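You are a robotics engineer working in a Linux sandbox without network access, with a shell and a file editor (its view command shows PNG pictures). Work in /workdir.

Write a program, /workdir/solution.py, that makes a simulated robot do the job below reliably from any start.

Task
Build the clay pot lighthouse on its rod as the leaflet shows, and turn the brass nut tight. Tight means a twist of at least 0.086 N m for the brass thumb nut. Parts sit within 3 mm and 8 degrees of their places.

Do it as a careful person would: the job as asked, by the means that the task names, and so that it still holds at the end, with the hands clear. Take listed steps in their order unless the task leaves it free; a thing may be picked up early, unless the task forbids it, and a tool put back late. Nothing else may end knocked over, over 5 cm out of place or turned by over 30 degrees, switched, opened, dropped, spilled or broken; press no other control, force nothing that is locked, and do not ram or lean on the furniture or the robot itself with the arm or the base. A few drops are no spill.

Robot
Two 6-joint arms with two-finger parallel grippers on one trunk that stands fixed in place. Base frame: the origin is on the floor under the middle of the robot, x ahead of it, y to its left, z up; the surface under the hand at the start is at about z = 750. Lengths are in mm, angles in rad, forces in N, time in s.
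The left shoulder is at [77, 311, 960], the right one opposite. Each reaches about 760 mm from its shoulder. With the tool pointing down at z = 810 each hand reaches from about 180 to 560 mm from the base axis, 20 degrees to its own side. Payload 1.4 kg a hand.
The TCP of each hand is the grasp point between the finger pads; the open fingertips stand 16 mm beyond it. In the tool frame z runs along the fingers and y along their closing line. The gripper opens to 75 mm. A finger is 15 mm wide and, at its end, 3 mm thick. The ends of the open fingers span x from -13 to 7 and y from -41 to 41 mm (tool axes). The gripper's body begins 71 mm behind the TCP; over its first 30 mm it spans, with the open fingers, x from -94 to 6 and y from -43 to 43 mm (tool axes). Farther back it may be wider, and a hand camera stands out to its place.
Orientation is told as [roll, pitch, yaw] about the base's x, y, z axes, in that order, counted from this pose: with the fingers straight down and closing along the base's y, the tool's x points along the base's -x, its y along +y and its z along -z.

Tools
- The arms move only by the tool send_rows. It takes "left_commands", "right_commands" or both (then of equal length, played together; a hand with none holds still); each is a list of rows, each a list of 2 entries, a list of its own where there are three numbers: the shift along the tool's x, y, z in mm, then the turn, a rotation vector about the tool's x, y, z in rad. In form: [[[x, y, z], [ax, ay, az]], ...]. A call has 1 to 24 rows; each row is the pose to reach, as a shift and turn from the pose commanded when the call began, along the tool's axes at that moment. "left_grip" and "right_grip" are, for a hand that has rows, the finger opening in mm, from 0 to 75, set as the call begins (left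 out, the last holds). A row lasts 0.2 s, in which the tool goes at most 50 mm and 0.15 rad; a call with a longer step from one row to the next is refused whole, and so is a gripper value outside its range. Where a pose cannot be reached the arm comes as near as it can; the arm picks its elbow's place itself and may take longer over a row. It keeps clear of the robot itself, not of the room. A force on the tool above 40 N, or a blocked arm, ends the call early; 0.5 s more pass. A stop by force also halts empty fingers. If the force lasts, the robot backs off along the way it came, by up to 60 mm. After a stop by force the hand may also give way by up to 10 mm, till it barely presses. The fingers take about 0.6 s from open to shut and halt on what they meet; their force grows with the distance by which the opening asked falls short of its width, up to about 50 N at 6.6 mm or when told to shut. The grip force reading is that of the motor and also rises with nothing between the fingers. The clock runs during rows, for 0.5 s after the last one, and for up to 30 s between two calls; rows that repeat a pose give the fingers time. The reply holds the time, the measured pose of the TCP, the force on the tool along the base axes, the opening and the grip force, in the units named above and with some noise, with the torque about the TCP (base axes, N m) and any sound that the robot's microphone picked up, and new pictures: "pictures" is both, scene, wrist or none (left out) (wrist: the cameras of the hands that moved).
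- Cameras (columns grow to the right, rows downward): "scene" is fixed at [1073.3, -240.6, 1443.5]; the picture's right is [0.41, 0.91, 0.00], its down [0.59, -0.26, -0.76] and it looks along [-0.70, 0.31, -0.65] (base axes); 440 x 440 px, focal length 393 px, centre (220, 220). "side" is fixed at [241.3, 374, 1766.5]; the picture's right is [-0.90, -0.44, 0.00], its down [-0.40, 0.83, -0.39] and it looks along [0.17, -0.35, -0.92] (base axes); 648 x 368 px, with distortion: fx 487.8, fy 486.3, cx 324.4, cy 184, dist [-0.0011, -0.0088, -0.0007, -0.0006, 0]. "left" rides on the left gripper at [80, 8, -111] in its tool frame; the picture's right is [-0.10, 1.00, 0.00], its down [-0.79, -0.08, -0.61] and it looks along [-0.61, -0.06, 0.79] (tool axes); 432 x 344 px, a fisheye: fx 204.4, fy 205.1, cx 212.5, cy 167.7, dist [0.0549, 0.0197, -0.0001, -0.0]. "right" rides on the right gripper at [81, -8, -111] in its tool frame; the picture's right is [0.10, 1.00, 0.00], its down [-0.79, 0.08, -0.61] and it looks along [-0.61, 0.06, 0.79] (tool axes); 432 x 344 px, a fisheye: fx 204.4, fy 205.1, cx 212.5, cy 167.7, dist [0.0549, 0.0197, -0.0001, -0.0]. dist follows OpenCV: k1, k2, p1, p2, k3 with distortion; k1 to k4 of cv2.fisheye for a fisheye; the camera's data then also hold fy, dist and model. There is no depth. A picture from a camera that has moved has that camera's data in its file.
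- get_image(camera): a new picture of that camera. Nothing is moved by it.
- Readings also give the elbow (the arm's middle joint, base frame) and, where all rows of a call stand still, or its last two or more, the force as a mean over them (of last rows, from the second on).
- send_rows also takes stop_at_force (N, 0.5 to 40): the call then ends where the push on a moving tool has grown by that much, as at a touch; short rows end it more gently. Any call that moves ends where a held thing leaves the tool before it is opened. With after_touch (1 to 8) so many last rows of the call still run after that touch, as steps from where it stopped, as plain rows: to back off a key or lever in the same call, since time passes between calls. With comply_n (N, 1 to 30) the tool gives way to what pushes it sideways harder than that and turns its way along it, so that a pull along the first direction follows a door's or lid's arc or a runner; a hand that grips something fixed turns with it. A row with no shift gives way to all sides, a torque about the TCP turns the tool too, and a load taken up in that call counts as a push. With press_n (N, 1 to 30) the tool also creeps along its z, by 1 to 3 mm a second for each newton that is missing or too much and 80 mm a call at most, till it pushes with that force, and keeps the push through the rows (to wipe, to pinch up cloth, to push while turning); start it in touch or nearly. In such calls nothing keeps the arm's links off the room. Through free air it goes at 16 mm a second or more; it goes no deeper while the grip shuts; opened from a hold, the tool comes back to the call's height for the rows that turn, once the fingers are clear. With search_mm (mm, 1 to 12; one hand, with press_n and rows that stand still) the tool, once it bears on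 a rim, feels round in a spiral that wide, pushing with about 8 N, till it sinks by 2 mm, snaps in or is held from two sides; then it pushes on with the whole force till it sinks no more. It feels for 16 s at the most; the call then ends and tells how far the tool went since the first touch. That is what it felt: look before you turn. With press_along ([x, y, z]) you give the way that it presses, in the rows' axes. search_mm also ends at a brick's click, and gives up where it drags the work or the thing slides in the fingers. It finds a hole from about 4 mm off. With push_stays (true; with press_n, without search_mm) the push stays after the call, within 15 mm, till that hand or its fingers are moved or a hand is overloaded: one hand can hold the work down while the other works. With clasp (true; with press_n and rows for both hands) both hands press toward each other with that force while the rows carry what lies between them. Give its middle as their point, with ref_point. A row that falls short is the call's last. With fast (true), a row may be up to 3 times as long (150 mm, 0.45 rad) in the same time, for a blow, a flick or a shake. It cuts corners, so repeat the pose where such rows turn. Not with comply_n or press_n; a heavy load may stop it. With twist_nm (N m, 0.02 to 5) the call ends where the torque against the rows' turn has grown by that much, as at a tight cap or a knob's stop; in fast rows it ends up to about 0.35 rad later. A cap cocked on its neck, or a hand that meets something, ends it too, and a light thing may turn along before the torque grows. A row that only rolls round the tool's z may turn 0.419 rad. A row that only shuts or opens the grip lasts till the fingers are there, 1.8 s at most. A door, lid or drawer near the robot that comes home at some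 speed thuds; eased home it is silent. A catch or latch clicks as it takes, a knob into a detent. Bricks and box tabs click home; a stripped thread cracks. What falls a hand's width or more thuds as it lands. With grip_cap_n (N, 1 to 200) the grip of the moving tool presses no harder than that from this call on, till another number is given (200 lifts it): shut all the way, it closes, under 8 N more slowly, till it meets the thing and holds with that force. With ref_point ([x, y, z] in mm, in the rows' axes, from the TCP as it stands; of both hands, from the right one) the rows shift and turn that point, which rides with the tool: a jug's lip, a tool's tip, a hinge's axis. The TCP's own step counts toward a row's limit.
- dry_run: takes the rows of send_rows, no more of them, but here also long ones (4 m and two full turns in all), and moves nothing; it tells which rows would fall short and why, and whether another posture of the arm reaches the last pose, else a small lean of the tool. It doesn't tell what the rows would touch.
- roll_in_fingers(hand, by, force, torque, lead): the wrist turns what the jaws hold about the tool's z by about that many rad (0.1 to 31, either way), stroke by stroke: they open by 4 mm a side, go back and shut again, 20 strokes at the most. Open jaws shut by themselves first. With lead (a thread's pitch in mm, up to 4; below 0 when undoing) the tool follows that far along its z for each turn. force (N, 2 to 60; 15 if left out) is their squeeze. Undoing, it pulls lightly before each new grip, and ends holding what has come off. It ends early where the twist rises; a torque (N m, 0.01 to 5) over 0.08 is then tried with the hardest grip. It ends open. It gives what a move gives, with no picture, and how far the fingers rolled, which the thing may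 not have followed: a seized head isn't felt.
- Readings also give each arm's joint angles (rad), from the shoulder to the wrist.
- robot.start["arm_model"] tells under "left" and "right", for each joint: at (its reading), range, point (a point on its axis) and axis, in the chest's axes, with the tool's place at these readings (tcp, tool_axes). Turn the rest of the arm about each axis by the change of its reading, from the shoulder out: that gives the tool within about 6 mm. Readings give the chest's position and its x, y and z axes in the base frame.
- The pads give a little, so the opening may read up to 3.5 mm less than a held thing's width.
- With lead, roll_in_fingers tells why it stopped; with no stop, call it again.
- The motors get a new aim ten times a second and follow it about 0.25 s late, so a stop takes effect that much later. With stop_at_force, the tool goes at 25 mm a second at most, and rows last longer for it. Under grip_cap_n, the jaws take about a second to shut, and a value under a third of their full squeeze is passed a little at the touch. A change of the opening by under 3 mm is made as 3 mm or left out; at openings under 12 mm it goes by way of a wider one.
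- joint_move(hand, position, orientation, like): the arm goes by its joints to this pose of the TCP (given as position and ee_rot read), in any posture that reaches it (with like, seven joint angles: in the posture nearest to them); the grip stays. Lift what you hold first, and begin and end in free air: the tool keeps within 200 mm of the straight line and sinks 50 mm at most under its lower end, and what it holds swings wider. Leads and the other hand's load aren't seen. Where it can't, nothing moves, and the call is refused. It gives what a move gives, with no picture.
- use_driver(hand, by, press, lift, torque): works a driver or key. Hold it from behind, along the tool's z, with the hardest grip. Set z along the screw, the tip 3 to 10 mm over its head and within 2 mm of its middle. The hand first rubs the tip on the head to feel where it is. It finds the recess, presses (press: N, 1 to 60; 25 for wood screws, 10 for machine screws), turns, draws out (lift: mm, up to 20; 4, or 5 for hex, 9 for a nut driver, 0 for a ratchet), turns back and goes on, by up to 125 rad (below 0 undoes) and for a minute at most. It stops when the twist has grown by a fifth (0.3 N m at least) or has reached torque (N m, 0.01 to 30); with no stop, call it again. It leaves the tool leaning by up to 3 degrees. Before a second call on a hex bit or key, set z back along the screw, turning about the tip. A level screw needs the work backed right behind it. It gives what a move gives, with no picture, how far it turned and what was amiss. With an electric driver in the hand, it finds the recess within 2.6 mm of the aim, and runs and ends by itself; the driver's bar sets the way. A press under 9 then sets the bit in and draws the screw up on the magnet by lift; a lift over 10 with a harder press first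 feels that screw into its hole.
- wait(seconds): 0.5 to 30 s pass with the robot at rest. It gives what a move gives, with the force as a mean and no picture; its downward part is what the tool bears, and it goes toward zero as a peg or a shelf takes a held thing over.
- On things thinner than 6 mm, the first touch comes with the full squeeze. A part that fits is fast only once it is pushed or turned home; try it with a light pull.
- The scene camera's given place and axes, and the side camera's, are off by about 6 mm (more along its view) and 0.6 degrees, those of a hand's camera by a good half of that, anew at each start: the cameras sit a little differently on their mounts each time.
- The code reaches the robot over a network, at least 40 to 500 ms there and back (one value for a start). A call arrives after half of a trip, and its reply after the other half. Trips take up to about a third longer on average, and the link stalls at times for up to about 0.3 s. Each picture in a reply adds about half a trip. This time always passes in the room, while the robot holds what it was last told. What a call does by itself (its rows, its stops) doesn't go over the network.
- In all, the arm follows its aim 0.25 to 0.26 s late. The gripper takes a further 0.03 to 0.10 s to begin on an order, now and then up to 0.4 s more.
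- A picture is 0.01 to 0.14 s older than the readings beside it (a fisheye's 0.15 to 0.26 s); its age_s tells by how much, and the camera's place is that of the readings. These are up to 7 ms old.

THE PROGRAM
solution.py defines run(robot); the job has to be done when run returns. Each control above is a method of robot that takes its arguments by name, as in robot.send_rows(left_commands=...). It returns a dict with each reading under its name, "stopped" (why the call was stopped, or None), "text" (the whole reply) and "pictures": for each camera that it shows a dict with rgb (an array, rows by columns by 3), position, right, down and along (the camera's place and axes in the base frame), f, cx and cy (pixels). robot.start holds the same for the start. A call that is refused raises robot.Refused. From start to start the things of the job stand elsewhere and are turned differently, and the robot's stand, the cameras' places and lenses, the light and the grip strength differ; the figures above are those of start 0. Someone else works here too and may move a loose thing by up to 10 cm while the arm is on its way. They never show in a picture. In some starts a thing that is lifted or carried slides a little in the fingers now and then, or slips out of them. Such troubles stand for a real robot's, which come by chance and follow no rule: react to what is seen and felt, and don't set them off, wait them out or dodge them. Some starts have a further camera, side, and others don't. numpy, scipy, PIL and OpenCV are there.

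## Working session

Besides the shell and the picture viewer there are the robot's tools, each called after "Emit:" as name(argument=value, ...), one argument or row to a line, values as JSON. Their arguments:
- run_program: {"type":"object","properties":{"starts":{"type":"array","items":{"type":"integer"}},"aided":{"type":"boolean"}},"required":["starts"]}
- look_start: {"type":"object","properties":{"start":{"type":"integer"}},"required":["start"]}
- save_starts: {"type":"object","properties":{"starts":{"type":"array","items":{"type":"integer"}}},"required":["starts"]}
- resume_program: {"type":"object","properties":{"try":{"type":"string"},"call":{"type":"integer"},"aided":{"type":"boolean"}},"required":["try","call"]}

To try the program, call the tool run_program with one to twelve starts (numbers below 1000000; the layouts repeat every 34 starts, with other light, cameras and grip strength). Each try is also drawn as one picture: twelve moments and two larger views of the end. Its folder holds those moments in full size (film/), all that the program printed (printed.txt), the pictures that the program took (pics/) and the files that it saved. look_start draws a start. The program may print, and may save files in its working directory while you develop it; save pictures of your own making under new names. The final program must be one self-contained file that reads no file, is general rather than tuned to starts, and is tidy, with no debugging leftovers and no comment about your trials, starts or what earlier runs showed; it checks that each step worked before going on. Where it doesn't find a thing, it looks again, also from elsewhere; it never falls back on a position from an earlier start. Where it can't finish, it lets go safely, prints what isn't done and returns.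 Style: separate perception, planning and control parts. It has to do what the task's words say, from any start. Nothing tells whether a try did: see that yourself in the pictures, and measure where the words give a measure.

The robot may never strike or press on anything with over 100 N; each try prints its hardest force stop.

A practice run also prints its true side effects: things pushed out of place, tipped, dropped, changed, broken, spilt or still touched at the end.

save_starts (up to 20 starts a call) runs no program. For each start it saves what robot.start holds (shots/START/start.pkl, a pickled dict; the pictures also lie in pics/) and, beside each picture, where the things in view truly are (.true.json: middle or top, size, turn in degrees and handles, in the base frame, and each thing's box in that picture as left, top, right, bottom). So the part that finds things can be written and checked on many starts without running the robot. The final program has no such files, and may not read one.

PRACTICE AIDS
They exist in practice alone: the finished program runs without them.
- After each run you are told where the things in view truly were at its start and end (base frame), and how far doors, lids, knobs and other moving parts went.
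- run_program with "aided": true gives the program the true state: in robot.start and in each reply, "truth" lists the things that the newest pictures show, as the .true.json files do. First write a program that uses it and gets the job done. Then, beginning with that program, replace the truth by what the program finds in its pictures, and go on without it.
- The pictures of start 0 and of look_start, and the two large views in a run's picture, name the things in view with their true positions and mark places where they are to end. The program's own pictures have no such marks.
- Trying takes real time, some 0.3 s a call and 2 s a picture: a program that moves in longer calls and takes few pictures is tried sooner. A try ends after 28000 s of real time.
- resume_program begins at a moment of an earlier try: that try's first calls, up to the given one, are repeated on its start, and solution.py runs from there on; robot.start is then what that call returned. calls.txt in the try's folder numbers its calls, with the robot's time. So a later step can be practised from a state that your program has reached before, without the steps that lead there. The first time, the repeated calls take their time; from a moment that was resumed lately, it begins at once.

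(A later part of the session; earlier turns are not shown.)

View /workdir/v.png

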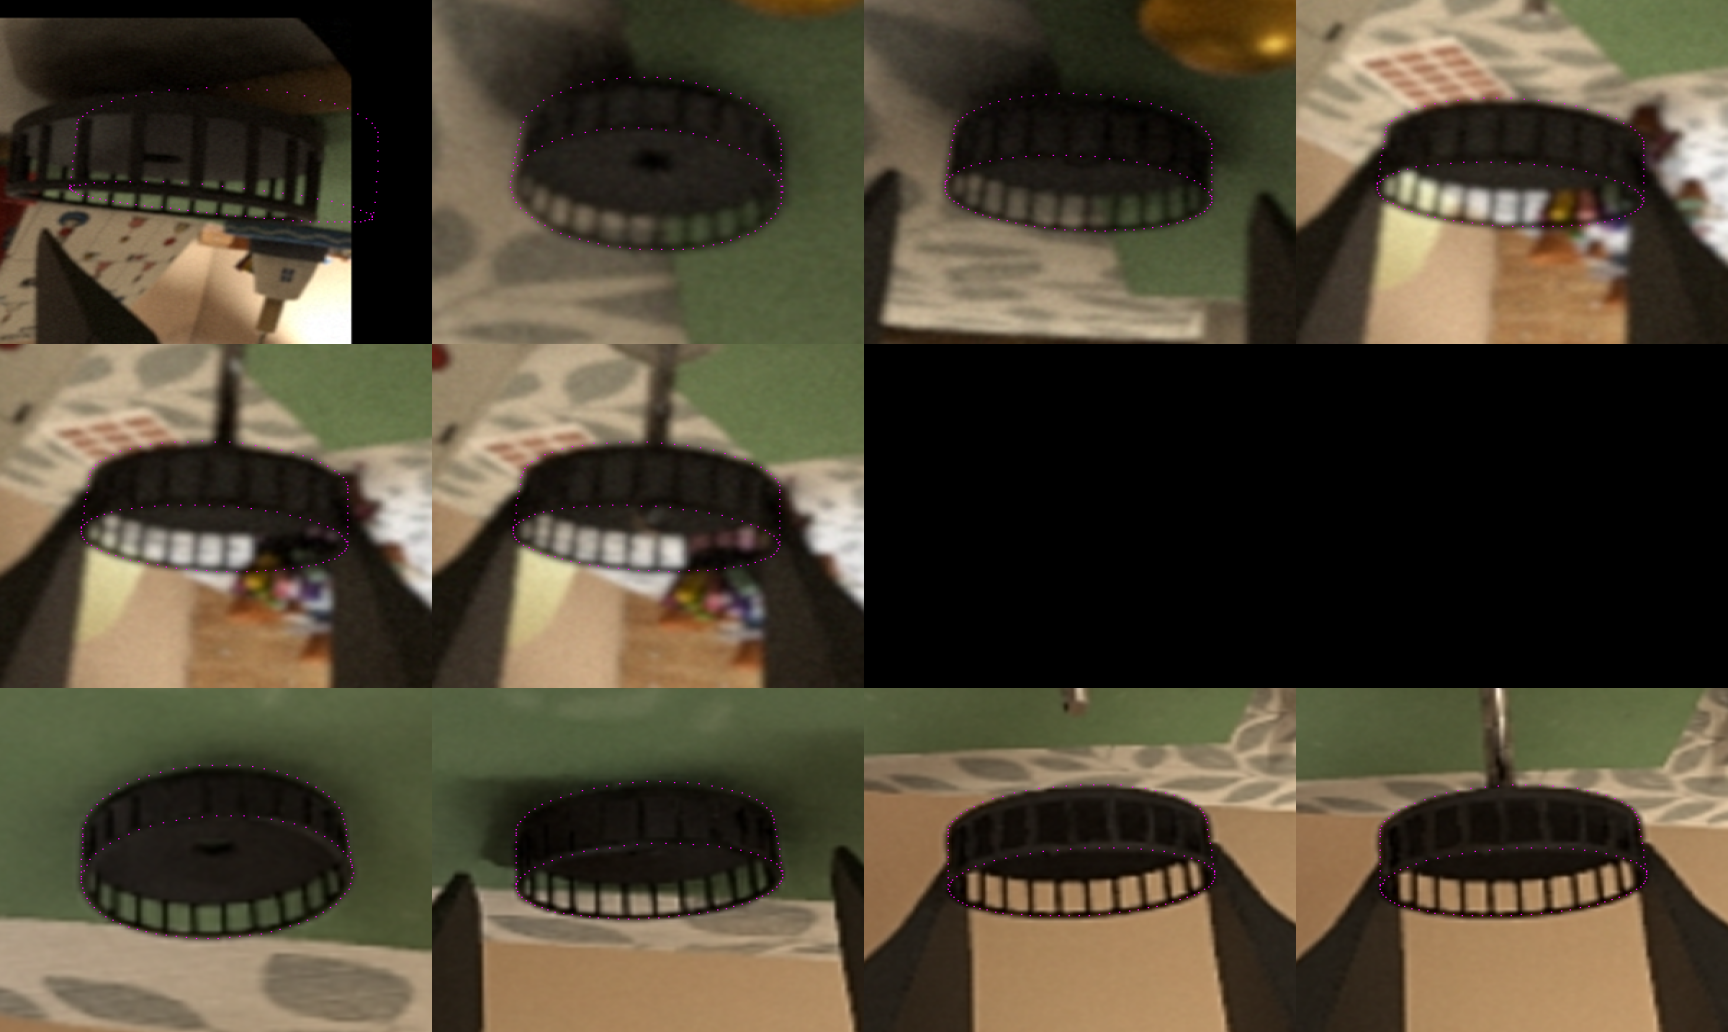

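```bash
cd /workdir && wc -l src/*.py && cat dev/mk.sh && cat src/1_geometry.py src/2_things.py
```

```text
   194 src/1_geometry.py
   206 src/2_things.py
   161 src/3_world.py
   204 src/4_view.py
   322 src/5_perceive.py
   402 src/6_plan.py
   116 src/7_arms.py
   636 src/8_build.py
  2241 total
#!/bin/sh
cd /workdir; (echo "import os; os.environ['OMP_NUM_THREADS']=os.environ['OPENBLAS_NUM_THREADS']='1'"; cat src/*.py "$@" dev/tail.py) > solution.py; python3 -m py_compile solution.py
"""Build the clay pot lighthouse on its rod and turn the brass nut tight.

The arms read their pose only roughly, so every picture feeds one filter that
holds the places of the parts together with the errors of arms and cameras.
The file has four parts: models, perception, planning and control.
Lengths are in mm, angles in rad, and poses are 4 x 4 matrices.
"""
import itertools
from collections import Counter
from contextlib import suppress
from dataclasses import dataclass, replace

import cv2
import numpy as np
from scipy.sparse.csgraph import dijkstra
from scipy.spatial.transform import Rotation

# =============================================================================
# Models: poses, the robot and the things of the job
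# =============================================================================

DEG = np.pi / 180
X, Y, Z = range(3)
HANDS = ("left", "right")
OTHER = {"left": "right", "right": "left"}
SIDE = {"left": 1, "right": -1}


def shift(x=0.0, y=0.0, z=0.0):
    pose = np.eye(4)
    pose[:3, 3] = x, y, z
    return pose


def turn(axis, angle):
    """A turn about one axis; an array of angles gives an array of poses."""
    pose = np.zeros(np.shape(angle) + (4, 4))
    i, j = (axis + 1) % 3, (axis + 2) % 3
    pose[..., i, i] = pose[..., j, j] = np.cos(angle)
    pose[..., j, i] = np.sin(angle)
    pose[..., i, j] = -pose[..., j, i]
    pose[..., axis, axis] = pose[..., 3, 3] = 1
    return pose


def inverse(pose):
    return np.linalg.inv(pose)


def from_vector(vector):
    """The pose of a shift (first three) and a rotation vector (last three)."""
    pose = shift(*vector[:3])
    pose[:3, :3] = cv2.Rodrigues(np.array(vector[3:], float))[0]
    return pose


def to_vector(pose):
    return np.r_[pose[:3, 3], Rotation.from_matrix(pose[:3, :3]).as_rotvec()]


def nudged(pose, vector):
    """The pose shifted, and turned about its own origin, along the base axes."""
    new = from_vector(vector)
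    new[:3, :3] = new[:3, :3] @ pose[:3, :3]
    new[:3, 3] += pose[:3, 3]
    return new


def difference(pose, reference):
    """The vector that nudges the reference into the pose."""
    spin = Rotation.from_matrix(pose[:3, :3] @ reference[:3, :3].T).as_rotvec()
    return np.r_[pose[:3, 3] - reference[:3, 3], spin]


def travel(nudge):
    """The size of a nudge in mm, with its turn taken at a hand's length."""
    return length(nudge[:3]) + 200 * length(nudge[3:])


def place(pose, points):
    """Points given in the pose's frame, told in its parent's frame."""
    return points @ np.swapaxes(pose[..., :3, :3], -1, -2) + pose[..., None, :3, 3]


def length(vectors):
    return np.sqrt(np.sum(np.square(vectors), axis=-1))


def unit(vectors):
    return vectors / (length(vectors)[..., None] + 1e-12)


def carried(source, target):
    """The matrix that tells a nudge of one pose as the nudge of another fixed to it."""
    x, y, z = target[:3, 3] - source[:3, 3]
    matrix = np.eye(6)
    matrix[:3, 3:] = (0, z, -y), (-z, 0, x), (y, -x, 0)
    return matrix


def pose_along(axis, origin):
    """A pose at the origin whose z lies along the axis."""
    heading, lean = np.arctan2(axis[1], axis[0]), np.arctan2(np.hypot(axis[0], axis[1]), axis[2])
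    return shift(*origin) @ turn(Z, heading) @ turn(Y, lean) @ turn(Z, -heading)


def spun_like(pose, model):
    """The pose turned about its own z till its x points as nearly as it can like the model's."""
    x, y, _ = pose[:3, :3].T @ model[:3, 0]
    return pose @ turn(Z, np.arctan2(y, x))


# --- The arms -----------------------------------------------------------------

TOOL_DOWN = np.diag([-1.0, 1, -1, 1])
JOINT_AXES = (Z, Y, Y, Y, Z, X)
LINKS = [shift(*v) for v in ((0, 0, 0), (20, 0, 0), (0, 0, 264), (245, 0, 60), (74, 0, 0), (0, 0, 0))]
FLANGE = shift(166.3, 0, -44) @ turn(Y, np.pi / 2)
SHOULDER = {hand: shift(60, 300 * SIDE[hand], 960) for hand in HANDS}
JOINT_LOW = np.array([-2.2, -1.536, -1.22, -1.536, -1.536, -2.059])
JOINT_HIGH = np.array([2.2, 2.059, 1.483, 1.536, 1.536, 2.059])
STIFFNESS = np.array([80, 80, 80, 11, 11, 11.0])                  # N m per rad
FRICTION_LAG = np.array([0.1, 0.4, 0.25, 0.4, 0.25, 0.15]) * DEG  # a joint trails its aim by this
LINK_MASSES = ((1, (0, 0, 132), 1.2), (1, (0, 0, 264), 0.3), (2, (122, 0, 30), 0.6),
               (2, (245, 0, 60), 0.4), (3, (74, 0, 0), 0.4), (5, (60, 0, 0), 0.7))
FULL_OPENING = 75.0


def attitude(heading, lean):
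    """Fingers that lean from straight down toward the heading and close level."""
    return turn(Z, heading) @ turn(Y, -np.asarray(lean)) @ TOOL_DOWN


def link_frames(shoulder, joints):
    """The frames of the six links and, last, of the tool."""
    frames, frame = [], shoulder
    for k, (link, axis) in enumerate(zip(LINKS, JOINT_AXES)):
        frame = frame @ link @ turn(axis, joints[..., k])
        frames.append(frame)
    return frames + [frame @ FLANGE]


def joints_for(shoulder, tool):
    """The joint angles for tool poses; NaN where the arm is too short."""
    flange = inverse(shoulder) @ tool @ inverse(FLANGE)
    wrist = flange[..., :3, 3]
    heading = np.arctan2(wrist[..., 1], wrist[..., 0])
    m = turn(Z, -heading) @ flange
    pitch = np.arctan2(-m[..., 2, 0], m[..., 0, 0])
    yaw = np.arcsin(np.clip(m[..., 1, 0], -1, 1))
    roll = np.arctan2(-m[..., 1, 2], m[..., 1, 1])
    out = np.hypot(wrist[..., 0], wrist[..., 1]) - LINKS[1][0, 3] - LINKS[4][0, 3] * np.cos(pitch)
    up = wrist[..., 2] + LINKS[4][0, 3] * np.sin(pitch)
    upper, fore = LINKS[2][2, 3], length(LINKS[3][:3, 3])
    cosine = (out ** 2 + up ** 2 - upper ** 2 - fore ** 2) / (2 * upper * fore)
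    bend = np.arccos(np.where(np.abs(cosine) < 1.005, np.clip(cosine, -1, 1), np.nan))
    lean = np.arctan2(out, up) - np.arctan2(fore * np.sin(bend), upper + fore * np.cos(bend))
    elbow = bend - np.arctan2(LINKS[3][0, 3], LINKS[3][2, 3])
    return np.stack([heading, lean, elbow, pitch - lean - elbow, yaw, roll], -1)


def joint_room(joints):
    """How far the joints are from their nearest limit; negative if out of reach."""
    return np.nan_to_num(np.minimum(joints - JOINT_LOW, JOINT_HIGH - joints).min(-1), nan=-1.0)


def jacobian(frames):
    """The tool's shift and turn for a turn of each joint."""
    axes = np.array([frame[:3, axis] for frame, axis in zip(frames, JOINT_AXES)])
    levers = frames[-1][:3, 3] - np.array([frame[:3, 3] for frame in frames[:6]])
    return np.c_[np.cross(axes, levers), axes].T


def gravity_torques(frames):
    """The torque of the arm's own weight on each joint, in N m."""
    torques = np.zeros(frames[0].shape[:-2] + (6,))
    for link, point, mass in LINK_MASSES:
        centre = frames[link] @ np.r_[point, 1]
        for k in range(1, link + 1):
            lever, axis = centre - frames[k][..., 3], frames[k][..., JOINT_AXES[k]]
            torques[..., k] += 9.8e-3 * mass * (lever[..., 0] * axis[..., 1] - lever[..., 1] * axis[..., 0])
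    return torques


def read_pose(reply, hand):
    roll, pitch, yaw = reply[hand + "_ee_rot"]
    return shift(*reply[hand + "_position"]) @ turn(Z, yaw) @ turn(Y, pitch) @ turn(X, roll) @ TOOL_DOWN


def picture_pose(picture):
    pose = shift(*picture["position"])
    u, _, v = np.linalg.svd(np.c_[picture["right"], picture["down"], picture["along"]])
    pose[:3, :3] = u @ v
    return pose


# --- Shapes -------------------------------------------------------------------

class Solid:
    """A body of revolution, given by (radius, height) corners from foot to top."""

    def __init__(self, *profile):
        self.profile = np.array(profile, float)
        self.radius, self.height = self.profile[:, 0].max(), self.profile[-1, 1]
        self.middle = np.array([0, 0, self.height / 2])
        self.extent = np.hypot(self.radius, self.height / 2)

    def outline(self, eye, step):
        """Points and tangents of the rims and flanks that show as edges from the eye."""
        points, tangents = [], []
        for r, z in self.profile:
            a = np.linspace(0, 2 * np.pi, int(np.clip(2 * np.pi * r / step, 6, 70)), endpoint=False)
            points.append(np.c_[r * np.cos(a), r * np.sin(a), z + 0 * a])
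            tangents.append(np.c_[-np.sin(a), np.cos(a), 0 * a])
        for (r0, z0), (r1, z1) in zip(self.profile, self.profile[1:]):
            grazing = (r0 + (r1 - r0) / (z1 - z0) * (eye[2] - z0)) / (np.hypot(eye[0], eye[1]) + 1e-9)
            if z1 - z0 < 1.5 or abs(grazing) >= 1:
                continue
            count = int(np.clip((z1 - z0) / step, 2, 40))
            share = (np.arange(count)[:, None] + 0.5) / count
            for a in np.arctan2(eye[1], eye[0]) + np.arccos(grazing) * np.array([-1, 1]):
                low, high = (np.array([r * np.cos(a), r * np.sin(a), z]) for r, z in ((r0, z0), (r1, z1)))
                points.append(low + share * (high - low))
                tangents.append(np.tile(unit(high - low), (count, 1)))
        points, tangents = np.vstack(points), np.vstack(tangents)
        seen = ~self.hides(points, eye)
        return points[seen], tangents[seen]

    def skin(self, eye):
        """Points spread over the faces that are turned well toward the eye."""
        corners = np.vstack([(0.4 * self.profile[0, 0], 0), self.profile, (0.4 * self.profile[-1, 0], self.height)])
        a = np.linspace(0, 2 * np.pi, 14, endpoint=False)
        points, area = [], self.radius * (self.radius + self.height)
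        for (r0, z0), (r1, z1) in zip(corners, corners[1:]):
            rings = round(5 * (r0 + r1) / 2 * np.hypot(r1 - r0, z1 - z0) / area + 0.2)
            normal = unit(np.c_[(z1 - z0) * np.cos(a), (z1 - z0) * np.sin(a), r0 - r1 + 0 * a])
            for share in (np.arange(rings) + 0.5) / max(rings, 1):
                r, z = r0 + share * (r1 - r0), z0 + share * (z1 - z0)
                ring = np.c_[r * np.cos(a), r * np.sin(a), z + 0 * a]
                points.append(ring[np.sum(normal * unit(eye - ring), 1) > 0.35])
        return np.vstack(points)

    def hides(self, points, eye):
        """Which of the points this body hides from the eye."""
        way = unit(eye - points)
        nearest = np.sum((self.middle - points) * way, 1)
        first = np.maximum(nearest - self.extent, 0)[:, None]
        span = np.maximum(nearest[:, None] + self.extent - first, 0)
        share = np.linspace(0.02, 1, 28) ** np.where(first > 0, 1, 2)
        ray = points[:, None] + way[:, None] * (first + span * share)[..., None]
        wall = np.interp(ray[..., 2], self.profile[:, 1], self.profile[:, 0], left=0, right=0)
        return np.any(np.hypot(ray[..., 0], ray[..., 1]) < wall - 0.01, axis=1)

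    def distance(self, points):
        """About how far the points lie outside the body."""
        wall = np.interp(points[..., 2], self.profile[:, 1], self.profile[:, 0])
        beside = np.hypot(points[..., 0], points[..., 1]) - wall
        beyond = np.abs(points[..., 2] - self.height / 2) - self.height / 2
        return np.minimum(np.maximum(beside, beyond), 0) + np.hypot(np.maximum(beside, 0), np.maximum(beyond, 0))

    def depth(self, lean):
        """How far the body reaches below its middle when its axis leans so."""
        r, z = self.profile.T
        return np.max(r * abs(np.sin(lean)) + (self.height / 2 - z) * np.cos(lean))

    def resting_leans(self):
        """The leans of the axis at which the body rests on a flat top."""
        leans = np.arange(-1, 182) * DEG
        depths = np.array([self.depth(lean) for lean in leans])
        return leans[1:-1][(depths[1:-1] < depths[:-2]) & (depths[1:-1] < depths[2:])]


class Lines:
    """A shape that is known by some of its straight edges."""

    def __init__(self, *chains):
        self.chains = [np.array(chain, float) for chain in chains]
        corners = np.vstack(self.chains)
        self.middle = (corners.min(0) + corners.max(0)) / 2
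        self.extent = length(corners - self.middle).max()

    def outline(self, eye, step):
        points, tangents = [], []
        for chain in self.chains:
            for a, b in zip(chain, chain[1:]):
                count = int(np.clip(length(b - a) / step, 1, 80))
                points.append(a + (np.arange(count)[:, None] + 0.5) / count * (b - a))
                tangents.append(np.tile(unit(b - a), (count, 1)))
        return np.vstack(points), np.vstack(tangents)


class Box:
    def __init__(self, low, high):
        self.middle, self.half = np.add(high, low) / 2, np.subtract(high, low) / 2

    def grown(self, margin):
        return Box(self.middle - self.half - margin, self.middle + self.half + margin)

    def distance(self, points):
        out = np.abs(points - self.middle) - self.half
        return np.minimum(out.max(-1), 0) + length(np.maximum(out, 0))


# --- The gripper, in the tool frame; a finger's y counts from its pad -----------

FINGER_CORNERS = np.array([(6.5, 0, 16), (6.5, 3, 16), (-8, 0, 16), (-8, 3, 16), (6.5, 19, -40),
                           (6.5, 0, -59), (6.5, 24, -59), (-57, 0, -59), (-57, 14, -59)])
FINGER_EDGES = ([(6.5, 2.94, 14), (6.5, 4.37, 6), (6.5, 5.92, -3), (6.5, 7.77, -12), (6.5, 12.07, -22),
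                 (6.5, 16.18, -32)], [(-6.24, 0, 14), (-13.84, 0, 6), (-20.97, 0, -4), (-29.81, 0, -18)])
FINGER_BALLS = np.array([(3.5, 1.5, 13, 3), (-5, 1.5, 13, 3), (2.5, 2.5, 0, 4), (-13, 2.5, 0, 4),
                         (1, 4.5, -15, 5.5), (-11, 4, -15, 5), (-23, 3, -15, 5), (-1, 8, -32, 8), (-17, 6, -32, 7),
                         (-33, 4, -32, 6), (-4, 12, -50, 11), (-25, 9, -50, 10), (-44, 6, -50, 8)])
PALM_CORNERS = np.array(list(itertools.product((-94, 6), (-52, 52), (-54, -125))), float)


def on_fingers(points, opening):
    """Points of one finger, told for both fingers at this opening."""
    points = np.array(points, float)
    points[:, 1] += opening / 2
    mirrored = points.copy()
    mirrored[:, 1] *= -1
    return points, mirrored


def arm_balls(frames):
    """Centres and radii of balls that cover an arm from its elbow to the palm and camera."""
    centres = [place(frames[link], np.array(points, float)) for link, points, _ in ARM_BALLS]
    return np.concatenate(centres, -2), np.concatenate([[r] * len(points) for _, points, r in ARM_BALLS])


ARM_BALLS = (
    (1, [(0, 0, z) for z in (90, 150, 210, 264)], 46),
    (2, [(30, 0, 55), (80, 0, 60), (130, 0, 60), (180, 0, 60), (245, 0, 60)], 42),
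    (3, [(40, 0, 20), (74, 0, 25), (74, 0, -10)], 42),
    (6, [(-44, 0, -110), (-44, 0, -140)], 38),
    (6, [(x, y, -83) for x in (-72, -44, -16) for y in (-29, 0, 29)], 24),
    (6, [(10, 0, -135), (40, 0, -133), (65, 0, -128)], 14),
    (6, [(82, y, -119) for y in (-12, 12)], 17),
)
OPEN_FINGERS = Lines(*(chain for edge in FINGER_EDGES for chain in on_fingers(edge, FULL_OPENING)))

PLATFORM_FRONT = 160.0
PLATFORM = Box((-80, -430, 803), (PLATFORM_FRONT, 430, 857))      # the beam that the arms stand on
ARM_FOOT = Box((-42, -42, -105), (42, 42, 45))         # round the shoulder
PLATFORM_PIECES = [np.array(list(itertools.product((x, x + 80), (y, y + 86), (803, 857))), float)
                   for x in (0, 80) for y in range(-430, 430, 86)]


# --- The things of the job ------------------------------------------------------

@dataclass(frozen=True)
class Part:
    name: str
    colours: tuple
    shape: Solid
    seat: float          # height of its foot over the board once it is built in
    bore: float          # height over its foot at which the rod has to find its hole
    grip: float          # height over its foot down to which the fingers reach
    width: float         # the opening that is read while it is held there
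    lean: float          # the hand's best lean from the part's axis, in degrees
    reversible: bool = False


PARTS = (
    Part("large pot", ("white", "black"), Solid((35.4, 0), (34.5, 16.2), (30.7, 16.5), (20.2, 59.5)),
         seat=16, bore=56, grip=28, width=52, lean=60),
    Part("long spacer", ("tan",), Solid((9.4, 0), (9.4, 40.4)),
         seat=76, bore=0, grip=19, width=18, lean=60, reversible=True),
    Part("medium pot", ("red",), Solid((29, 0), (28.6, 12.9), (25.3, 13.2), (16.4, 49.3)),
         seat=71, bore=45, grip=22, width=43, lean=58),
    Part("short spacer", ("brown",), Solid((9.3, 0), (9.3, 31.1)),
         seat=121, bore=0, grip=9, width=18, lean=44, reversible=True),
    Part("small pot", ("white",), Solid((23.7, 0), (23.1, 10.6), (20.3, 10.9), (13.5, 39.8)),
         seat=116, bore=36, grip=2.2, width=46, lean=46),
    Part("railed gallery", ("black",), Solid((25.8, 0), (25.8, 14.4)),
         seat=156, bore=0, grip=2.2, width=51, lean=36),
    Part("lantern", ("yellow",), Solid((12.6, 0), (12.6, 25.7)),
         seat=161, bore=0, grip=11, width=24.5, lean=40, reversible=True),
    Part("lantern roof", ("red",), Solid((20.7, 0), (20.8, 7.4), (4.5, 17.5)),
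         seat=187, bore=0, grip=2.0, width=40.5, lean=36),
    Part("brass thumb nut", ("brass",), Solid((11.5, 0), (11.7, 9.4), (7.1, 14.3), (1.5, 16.9)),
         seat=205, bore=0, grip=2.0, width=22, lean=36),
)
NUT = PARTS[-1]
ROD_TOP = 213.0
DISC = Solid((59.9, 0), (59.9, 14.6))
ROD = Solid((2.6, 0), (2.6, ROD_TOP))
STAND = Solid(*DISC.profile, (ROD.radius, DISC.height + 0.2), (ROD.radius, ROD_TOP))
STAND.skin = DISC.skin      # the rod has no colour of its own
BASE = "base"
SHAPES = {BASE: DISC, **{part.name: part.shape for part in PARTS}}
COLOURS = {BASE: ("blue",), **{part.name: part.colours for part in PARTS}}
REVERSIBLE = {part.name for part in PARTS if part.reversible}
BOARD_TOP, TABLE_TOP = 759.0, 750.0
BOARD_HALF = np.array([170.0, 350.0])     # its x points away from the robot
BOARD = Lines([(*(BOARD_HALF * corner), 0) for corner in ((1, 1), (-1, 1), (-1, -1), (1, -1), (1, 1))])
BOARD_SLAB = Box((*-BOARD_HALF, -40), (*BOARD_HALF, 0))
# Room that is left to the leaflet on its stand and to the craft things beyond the board, in the board's frame.
SURROUNDINGS = ((Box((0, -235, 0), (220, 235, 300)), shift(BOARD_HALF[0] + 28, -55, -9) @ turn(Y, 24 * DEG)),
                (Box((105, 405, -9), (450, 900, 120)), np.eye(4)))
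```

```bash
cd /workdir && cat src/3_world.py src/4_view.py
```

```text
# =============================================================================
# Perception
# =============================================================================

def spread(shifts, turns):
    """Standard deviations of a pose, from mm and degrees."""
    return np.r_[np.broadcast_to(shifts, 3), np.broadcast_to(turns, 3) * DEG]


ARM_MEAN = np.r_[np.zeros(12), np.array([0, 0.05, 0.1, 0.65, 1.7, 0]) * DEG]
ARM_SPREAD = np.r_[spread(9, 1.1), np.array([0.6, 0.6, 0.7, 3, 3, 3, 0, 0.04, 0.07, 0.35, 0.8, 0]) * DEG]
WOBBLE_SPREAD, WOBBLE_RANGE = spread(0.8, 0.2), 150.0
MOUNT_SPREAD, FIXED_CAMERA_SPREAD = spread(2.6, 0.3), spread(7, 0.6)
RESTING_SPREAD = spread((1, 1, 0.3), (0.1, 0.1, 0))


class World:
    """The poses of all things and the errors of the robot, as one Kalman filter.

    An arm's error is a nudge of its shoulder, an offset and a sag for each joint,
    and a wobble of the tool that is drawn anew as the arm travels. Cameras and
    bodies are nudges of an anchor pose, which is fixed in the room or to a parent.
    """

    def __init__(self, start):
        self.slots, self.state, self.cov = {}, np.zeros(0), np.zeros((0, 0))
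        self.anchor, self.parent, self.shape = {}, {}, {}
        self.reading = {hand: read_pose(start, hand) for hand in HANDS}
        self.opening = dict.fromkeys(HANDS, FULL_OPENING)
        for hand in HANDS:
            self._restart(hand + " arm", ARM_SPREAD, ARM_MEAN)
            self._restart(hand + " wobble", WOBBLE_SPREAD)
            self.put(hand + " fingers", self.pose(hand), np.zeros(6), hand, OPEN_FINGERS)
        for camera, picture in start["pictures"].items():
            if camera in HANDS:
                mount = inverse(self.reading[camera]) @ picture_pose(picture)
                self.put(camera + " camera", self.pose(camera) @ mount, MOUNT_SPREAD, camera)
            else:
                self.put(camera + " camera", picture_pose(picture), FIXED_CAMERA_SPREAD)

    def _restart(self, name, deviations, mean=0.0):
        if name not in self.slots:
            self.slots[name] = slice(len(self.state), len(self.state) + len(deviations))
            self.state, self.cov = (np.pad(a, (0, len(deviations))) for a in (self.state, self.cov))
        slot = self.slots[name]
        self.state[slot] = mean
        self.cov[slot, :] = self.cov[:, slot] = 0
        self.cov[slot, slot] = np.diag(np.square(deviations))

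    def put(self, name, pose, deviations, parent=None, shape=None):
        """Start a thing afresh at this pose; the deviations lie along its parent's axes."""
        self.anchor[name] = pose if parent is None else inverse(self.pose(parent)) @ pose
        self.parent[name] = parent
        self._restart(name, deviations)
        if shape is not None:
            self.shape[name] = shape

    def forget(self, name):
        self.shape.pop(name, None)

    def parts_on(self, parent):
        """The parts that are known to be in a hand, on the base or, with None, loose."""
        return [part for part in PARTS if part.name in self.shape and self.parent[part.name] == parent]

    def due(self):
        """The next part to go on the rod, if any."""
        return next((part for part in PARTS if part not in self.parts_on(BASE)), None)

    def middle(self, part):
        return place(self.pose(part.name), part.shape.middle)[0]

    def loosen(self, name, deviations):
        slot = self.slots[name]
        self.cov[slot, slot] += np.diag(np.square(deviations))

    def set_reading(self, hand, reading):
        kept = np.exp(-max(travel(difference(reading, self.reading[hand])) - 0.6, 0) / WOBBLE_RANGE)
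        slot = self.slots[hand + " wobble"]
        self.state[slot] *= kept
        self.cov[slot, :] *= kept
        self.cov[:, slot] *= kept
        self.loosen(hand + " wobble", np.sqrt(1 - kept ** 2) * WOBBLE_SPREAD)
        self.reading[hand] = reading

    def joints(self, hand):
        return joints_for(SHOULDER[hand], self.reading[hand])

    def _arm_errors(self, hand, joints):
        errors = self.state[self.slots[hand + " arm"]]
        torques = gravity_torques(link_frames(SHOULDER[hand], joints))
        return nudged(SHOULDER[hand], errors[:6]), errors[6:12] + errors[12:] * torques, torques

    def links(self, hand, joints):
        """Where the links truly are when the joints read so."""
        shoulder, offsets, _ = self._arm_errors(hand, joints)
        return link_frames(shoulder, joints + offsets)

    def solve(self, hand, tool):
        """The joint readings at which the tool truly has these poses."""
        shoulder = self._arm_errors(hand, np.zeros(6))[0]
        true = joints_for(shoulder, tool)
        joints = true - self._arm_errors(hand, true)[1]
        return true - self._arm_errors(hand, joints)[1]

    def pose(self, name):
        if name in HANDS:
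            return nudged(self.links(name, self.joints(name))[-1], self.state[self.slots[name + " wobble"]])
        pose = nudged(self.anchor[name], self.state[self.slots[name]])
        return pose if self.parent[name] is None else self.pose(self.parent[name]) @ pose

    def locate(self, name):
        """A thing's pose, and the nudge that a change of the state gives it."""
        gain = np.zeros((6, len(self.state)))
        if name in HANDS:
            joints = self.joints(name)
            shoulder, offsets, torques = self._arm_errors(name, joints)
            frames = link_frames(shoulder, joints + offsets)
            by_joint = jacobian(frames)
            gain[:, self.slots[name + " arm"]] = np.c_[carried(shoulder, frames[-1]), by_joint, by_joint * torques]
            gain[:, self.slots[name + " wobble"]] = np.eye(6)
            return nudged(frames[-1], self.state[self.slots[name + " wobble"]]), gain
        parent, parent_gain = (np.eye(4), gain) if self.parent[name] is None else self.locate(self.parent[name])
        pose = parent @ nudged(self.anchor[name], self.state[self.slots[name]])
        gain = carried(parent, pose) @ parent_gain
        gain[:, self.slots[name]] = np.kron(np.eye(2), parent[:3, :3])
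        return pose, gain

    def between(self, name, reference):
        """Both poses, and the nudge of the first against the second for a change of the state."""
        (pose, gain), (base, base_gain) = self.locate(name), self.locate(reference)
        return pose, base, gain - carried(base, pose) @ base_gain

    def doubt(self, name, reference):
        """The covariance of one thing's pose against another's."""
        gain = self.between(name, reference)[2]
        return gain @ self.cov @ gain.T

    def update(self, name, camera, first_guess, measure, windows):
        """Fit a body to a picture; measure(body, camera, window) gives information and pull."""
        prior = self.state.copy()
        pose, eye, gain = self.between(name, camera)
        # No picture tells a pose better than this, least of all its distance.
        floor = np.diag(np.square(np.repeat([0.2, 0.25 / self.shape[name].extent], 3)))
        if isinstance(self.shape[name], Solid):
            sight = 0.012 * (pose - eye)[:3, 3]
            floor[:3, :3] += np.outer(sight, sight)
        cross = self.cov @ gain.T
        self.state = prior + cross @ np.linalg.solve(gain @ cross + 1e-6 * floor, first_guess)
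        for window in windows:
            pose, eye, gain = self.between(name, camera)
            information, pull, fit = measure(pose, eye, window)
            cross = self.cov @ gain.T
            blend = np.linalg.inv(np.eye(6) + information @ (gain @ cross + floor))
            self.state = prior + cross @ blend @ (pull + information @ gain @ (self.state - prior))
        cov = self.cov - cross @ blend @ information @ cross.T
        fitted, self.state = self.state, prior
        moved = gain @ (fitted - prior)
        surprise = moved @ np.linalg.solve(gain @ cross + floor, moved)
        return fit * (surprise < 45), fitted, (cov + cov.T) / 2


# Mean and spread of log(red / green), log(blue / green) and log(green), less those of the board.
PALETTE = {
    "white": ((0.22, 0.14, -0.1), (0.05, 0.07, 0.42)),
    "black": ((0.17, 0.19, -1.0), (0.065, 0.09, 0.35)),
    "tan": ((0.34, -0.1, -0.27), (0.06, 0.085, 0.38)),
    "brown": ((0.45, -0.1, -0.88), (0.085, 0.1, 0.33)),
    "red": ((1.13, 0.08, -1.08), (0.21, 0.12, 0.4)),
    "yellow": ((0.34, -0.88, -0.03), (0.06, 0.33, 0.42)),
    "brass": ((0.42, -0.67, -0.4), (0.1, 0.27, 0.42)),
    "blue": ((-0.12, 0.5, -0.38), (0.075, 0.11, 0.37)),
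}


class View:
    """One picture with its camera model, and what can be measured in it."""

    def __init__(self, camera, picture, world, board_tones):
        self.camera, self.picture = camera + " camera", picture
        self.hand = camera if camera in HANDS else None
        if self.hand:
            world.set_reading(camera, picture_pose(picture) @ inverse(world.anchor[self.camera]))
        self.readings, self.openings = dict(world.reading), dict(world.opening)
        self.pose = world.pose(self.camera)
        self.image = cv2.GaussianBlur(picture["rgb"].astype(np.float32), (0, 0), 0.6)
        red, green, blue = np.moveaxis(np.log(self.image + 8), 2, 0)
        self.tones = np.dstack([red - green, blue - green, green])
        self.greenness = self.image @ np.float32([-0.7, 1, -0.3])
        self.on_board = (0.7 * red + 0.3 * blue < green - 0.1) & (blue < green - 0.1) & (red < green + 0.03)
        if self.on_board.sum() > 2500 or camera not in board_tones:
            board_tones[camera] = np.median(self.tones[self.on_board], 0) if self.on_board.any() else np.zeros(3)
        self.tones -= board_tones[camera].astype(np.float32)
        across, down = (cv2.Sobel(self.image, -1, *order) / 8 for order in ((1, 0), (0, 1)))
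        tensor = np.dstack([(across * across).sum(2), (across * down).sum(2), (down * down).sum(2)])
        self.tensor = cv2.GaussianBlur(tensor, (0, 0), 0.8)
        self.likeness_maps = {}
        self.mask_robot(world)

    def project(self, points, eye=None):
        eye = self.pose if eye is None else eye
        seen = (points - eye[:3, 3]) @ eye[:3, :3]
        off_axis, k = np.hypot(seen[..., 0], seen[..., 1]) + 1e-9, self.picture.get("dist")
        if self.picture.get("model") == "fisheye":
            angle = np.arctan2(off_axis, seen[..., 2])
            flat = seen[..., :2] * (angle * np.polyval([*k[::-1], 1], angle ** 2) / off_axis)[..., None]
        else:
            flat = seen[..., :2] / np.maximum(seen[..., 2:], 1)
            if k is not None:
                square = np.minimum(np.sum(flat ** 2, -1, keepdims=True), 1.5)
                skewed = 2 * flat * (flat @ [k[3], k[2]])[..., None] + square * [k[3], k[2]]
                flat = flat * np.polyval([k[4], k[1], k[0], 1], square) + skewed
        focal = self.picture["f"], self.picture.get("fy", self.picture["f"])
        return flat * focal + (self.picture["cx"], self.picture["cy"])

    @staticmethod
    def sample(image, pixels, way=cv2.INTER_LINEAR):
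        grid = pixels.reshape(len(pixels), -1, 2).astype(np.float32)
        return cv2.remap(image, grid, None, way).reshape(pixels.shape[:-1] + image.shape[2:])

    def mask_robot(self, world):
        """Note for each pixel how far it sees before the robot is in the way."""
        rows, columns = self.image.shape[:2]
        self.free = np.zeros((rows, columns), np.float32)
        self.free[4:-4, 4:-4] = np.inf
        for hand in HANDS:
            frames = world.links(hand, joints_for(SHOULDER[hand], self.readings[hand]))
            hulls = [place(frames[-1], corners) for corners in on_fingers(FINGER_CORNERS, self.openings[hand])]
            if hand == self.hand:
                own = world.pose(hand) @ inverse(frames[-1])
                for hull in hulls + [place(frames[-1], PALM_CORNERS)]:
                    self._cover(self.project(place(own, hull)), 0)
                continue
            for hull in hulls:
                self._cover(self.project(hull), length(hull.mean(0) - self.pose[:3, 3]) - 25)
            ring = turn(Z, np.arange(10) * np.pi / 5)[:, :3, 0]
            for centre, radius in zip(*arm_balls(frames)):
                way = centre - self.pose[:3, 3]
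                if way @ self.pose[:3, 2] > 0.2 * length(way):
                    self._cover(self.project(place(pose_along(way, centre), radius * ring)), length(way))
        for piece in PLATFORM_PIECES:
            if np.all((piece - self.pose[:3, 3]) @ self.pose[:3, 2] > 0):
                self._cover(self.project(piece), length(piece - self.pose[:3, 3]).max())
        if self.hand:
            v, u = np.mgrid[:rows, :columns]
            self.free[np.hypot(u - columns / 2, v - rows / 2) > 0.54 * columns] = 0

    def _cover(self, pixels, distance):
        patch = np.zeros(self.free.shape, np.uint8)
        hull = cv2.convexHull(np.clip(pixels, -2000, 2000).round().astype(np.int32))
        cv2.polylines(cv2.fillConvexPoly(patch, hull, 1), [hull], True, 1, 2)
        self.free[(patch > 0) & (self.free > distance)] = distance

    def shows(self, points, blockers=(), eye=None):
        """Which points are in the picture and hidden neither by the robot nor by the blockers."""
        centre = (self.pose if eye is None else eye)[:3, 3]
        if not len(points):
            return np.zeros(0, bool)
        seen = self.sample(self.free, self.project(points, eye), cv2.INTER_NEAREST) > length(points - centre)
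        for shape, pose in blockers:
            way, middle = unit(points - centre), place(pose, shape.middle)[0] - centre
            near = seen & (length(np.cross(way, middle)) < shape.extent)
            if near.any():
                back = inverse(pose)
                seen[near] = ~shape.hides(place(back, points[near]), place(back, centre)[0])
        return seen

    def pixel_size(self, shape, pose):
        return length(place(pose, shape.middle)[0] - self.pose[:3, 3]) / self.picture["f"]

    def outline(self, shape, pose, blockers=(), eye=None):
        """The visible edge points of a body and their tangents, in its own frame."""
        centre = (self.pose if eye is None else eye)[:3, 3]
        points, tangents = shape.outline(place(inverse(pose), centre)[0], 2.5 * self.pixel_size(shape, pose))
        seen = self.shows(place(pose, points), blockers, eye)
        return points[seen], tangents[seen]

    def skin(self, shape, pose, blockers=()):
        """The visible points on a body's faces, and the share of the faces that they stand for."""
        points = place(pose, shape.skin(place(inverse(pose), self.pose[:3, 3])[0]))
        seen = self.shows(points, blockers)
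        return points[seen], seen.mean() if len(seen) else 0.0

    def linearise(self, points, pose, eye=None):
        """The pixels of points, and their change with a nudge of the body that bears them."""
        pixels = self.project(points[:, None] + np.vstack([np.zeros(3), 0.1 * np.eye(3)]), eye)
        by_shift = np.swapaxes(pixels[:, 1:] - pixels[:, :1], 1, 2) / 0.1
        return pixels[:, 0], np.concatenate([by_shift, np.cross((points - pose[:3, 3])[:, None], by_shift)], 2)

    def edge_lines(self, outline, pose, eye=None):
        """Pixels, their change with a nudge, and outward normals of an outline."""
        pixels, change = self.linearise(place(pose, outline[0]), pose, eye)
        along = unit(np.einsum("nij,nj->ni", change[..., :3], outline[1] @ pose[:3, :3].T))
        normals = np.c_[-along[:, 1], along[:, 0]]
        return pixels, change, normals

    def seek_edges(self, pixels, normals, window, board):
        """How far along each normal the nearest good edge lies, and how sure it is."""
        steps = np.arange(-window - 1, window + 1.01, 0.5)
        line = pixels[:, None] + normals[:, None] * steps[:, None]
        beside = normals[:, None, ::-1] * (1, -1)
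        image = self.greenness[..., None] if board else self.image
        profile = sum(self.sample(image, line + k * beside, cv2.INTER_CUBIC) for k in (-1, 0, 0, 1)) / 4
        if board:
            profile = cv2.GaussianBlur(profile, (0, 1), max(window / 5, 0.1))
            slope = 2 * max(window / 8, 1) * (profile[:, :-2] - profile[:, 2:])
        else:
            slope = length(profile[:, 2:] - profile[:, :-2])
        before, here, after = slope[:, :-2], slope[:, 1:-1], slope[:, 2:]
        merit = np.minimum(here, 25) * np.exp(-(steps[2:-2] / window) ** 2) * ((here >= before) & (here > after))
        best = np.arange(len(pixels)), merit.argmax(1)
        bend = np.minimum(before[best] - 2 * here[best] + after[best], -1e-6)
        offset = steps[2:-2][best[1]] + np.clip(0.25 * (before[best] - after[best]) / bend, -0.5, 0.5)
        return offset, np.clip((here[best] - 2.5) / 8, 0, 1) * (merit[best] > 0)

    def measure(self, shape, outline, pose, eye, window, play=0.15):
        """What the edges tell about a nudge of the body: information, pull and the share that fits."""
        pixels, change, normals = self.edge_lines(outline, pose, eye)
        centre = self.project(place(pose, shape.middle), eye)
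        normals *= np.where(np.sum(normals * (pixels - centre), 1) < 0, -1, 1)[:, None]
        offset, sure = self.seek_edges(pixels, normals, window, shape is BOARD)
        # The last three unknowns are a shift and a swelling of the outline that no pose explains.
        rows = np.c_[np.einsum("ni,nij->nj", normals, change), normals, np.ones(len(pixels))]
        slack = np.diag(np.r_[np.zeros(6), 1 / np.square([play, play, 0.25])])
        noise = max(0.5, window / 4)
        weights = sure / (1 + (offset / (0.4 * window)) ** 2) ** 2 / noise ** 2
        full, pull = rows.T @ (rows * weights[:, None]) + slack, rows.T @ (weights * offset)
        fold = full[:6, 6:] @ np.linalg.inv(full[6:, 6:])
        tolerance = np.clip(0.9 / self.pixel_size(shape, pose), 0.9, 1.8)
        fit = np.mean(np.minimum(2 * sure, 1) * np.exp(-(offset / tolerance) ** 2))
        return full[:6, :6] - fold @ full[6:, :6], pull[:6] - fold @ pull[6:], fit

    def likeness(self, colours):
        """For each pixel, how well it matches one of these colours."""
        if colours not in self.likeness_maps:
            misfit = np.min([np.square((self.tones - np.float32(mean)) / np.float32(deviation)).sum(2)
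                             for mean, deviation in map(PALETTE.get, colours)], 0)
            self.likeness_maps[colours] = 1 / (1 + np.square(misfit / 7))
        return self.likeness_maps[colours]

    def rate(self, shape, colours, pose, nudges, blockers):
        """Edge support, own colour and colour round about for nudges of a body, its visible share and edge count."""
        outline, (skin, share) = self.outline(shape, pose, blockers), self.skin(shape, pose, blockers)
        ratings, count = np.zeros((3, len(nudges))), len(outline[0])
        if count < 8:
            return ratings, 0.0, count
        pixels, change, normals = self.edge_lines(outline, pose)
        moved = pixels[:, None] + np.swapaxes(change @ nudges.T, 1, 2)
        ratings[0] = self.edge_support(moved, normals)
        if len(skin) < 3:
            return ratings, 0.0, count
        skin_pixels, skin_change = self.linearise(skin, pose)
        rim = cv2.convexHull(pixels.astype(np.float32), returnPoints=False)[:, 0]
        outward = unit(pixels[rim] - self.project(place(pose, shape.middle)))
        inside = skin_pixels[:, None] + np.swapaxes(skin_change @ nudges.T, 1, 2)
        ratings[1:] = [self.sample(self.likeness(colours), where).mean(0)
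                       for where in (inside, moved[rim] + 3 * outward[:, None])]
        return ratings, share, count

    def edge_support(self, pixels, normals):
        """The mean strength of edges that run as expected, for each placing (second axis) of an outline."""
        uu, uv, vv = np.moveaxis(self.sample(self.tensor, pixels), -1, 0)
        a, b = normals[:, :1], normals[:, 1:]
        return np.mean(np.maximum(2 * (uu * a * a + 2 * uv * a * b + vv * b * b) - uu - vv, 0) / (uu + vv + 12), 0)
```

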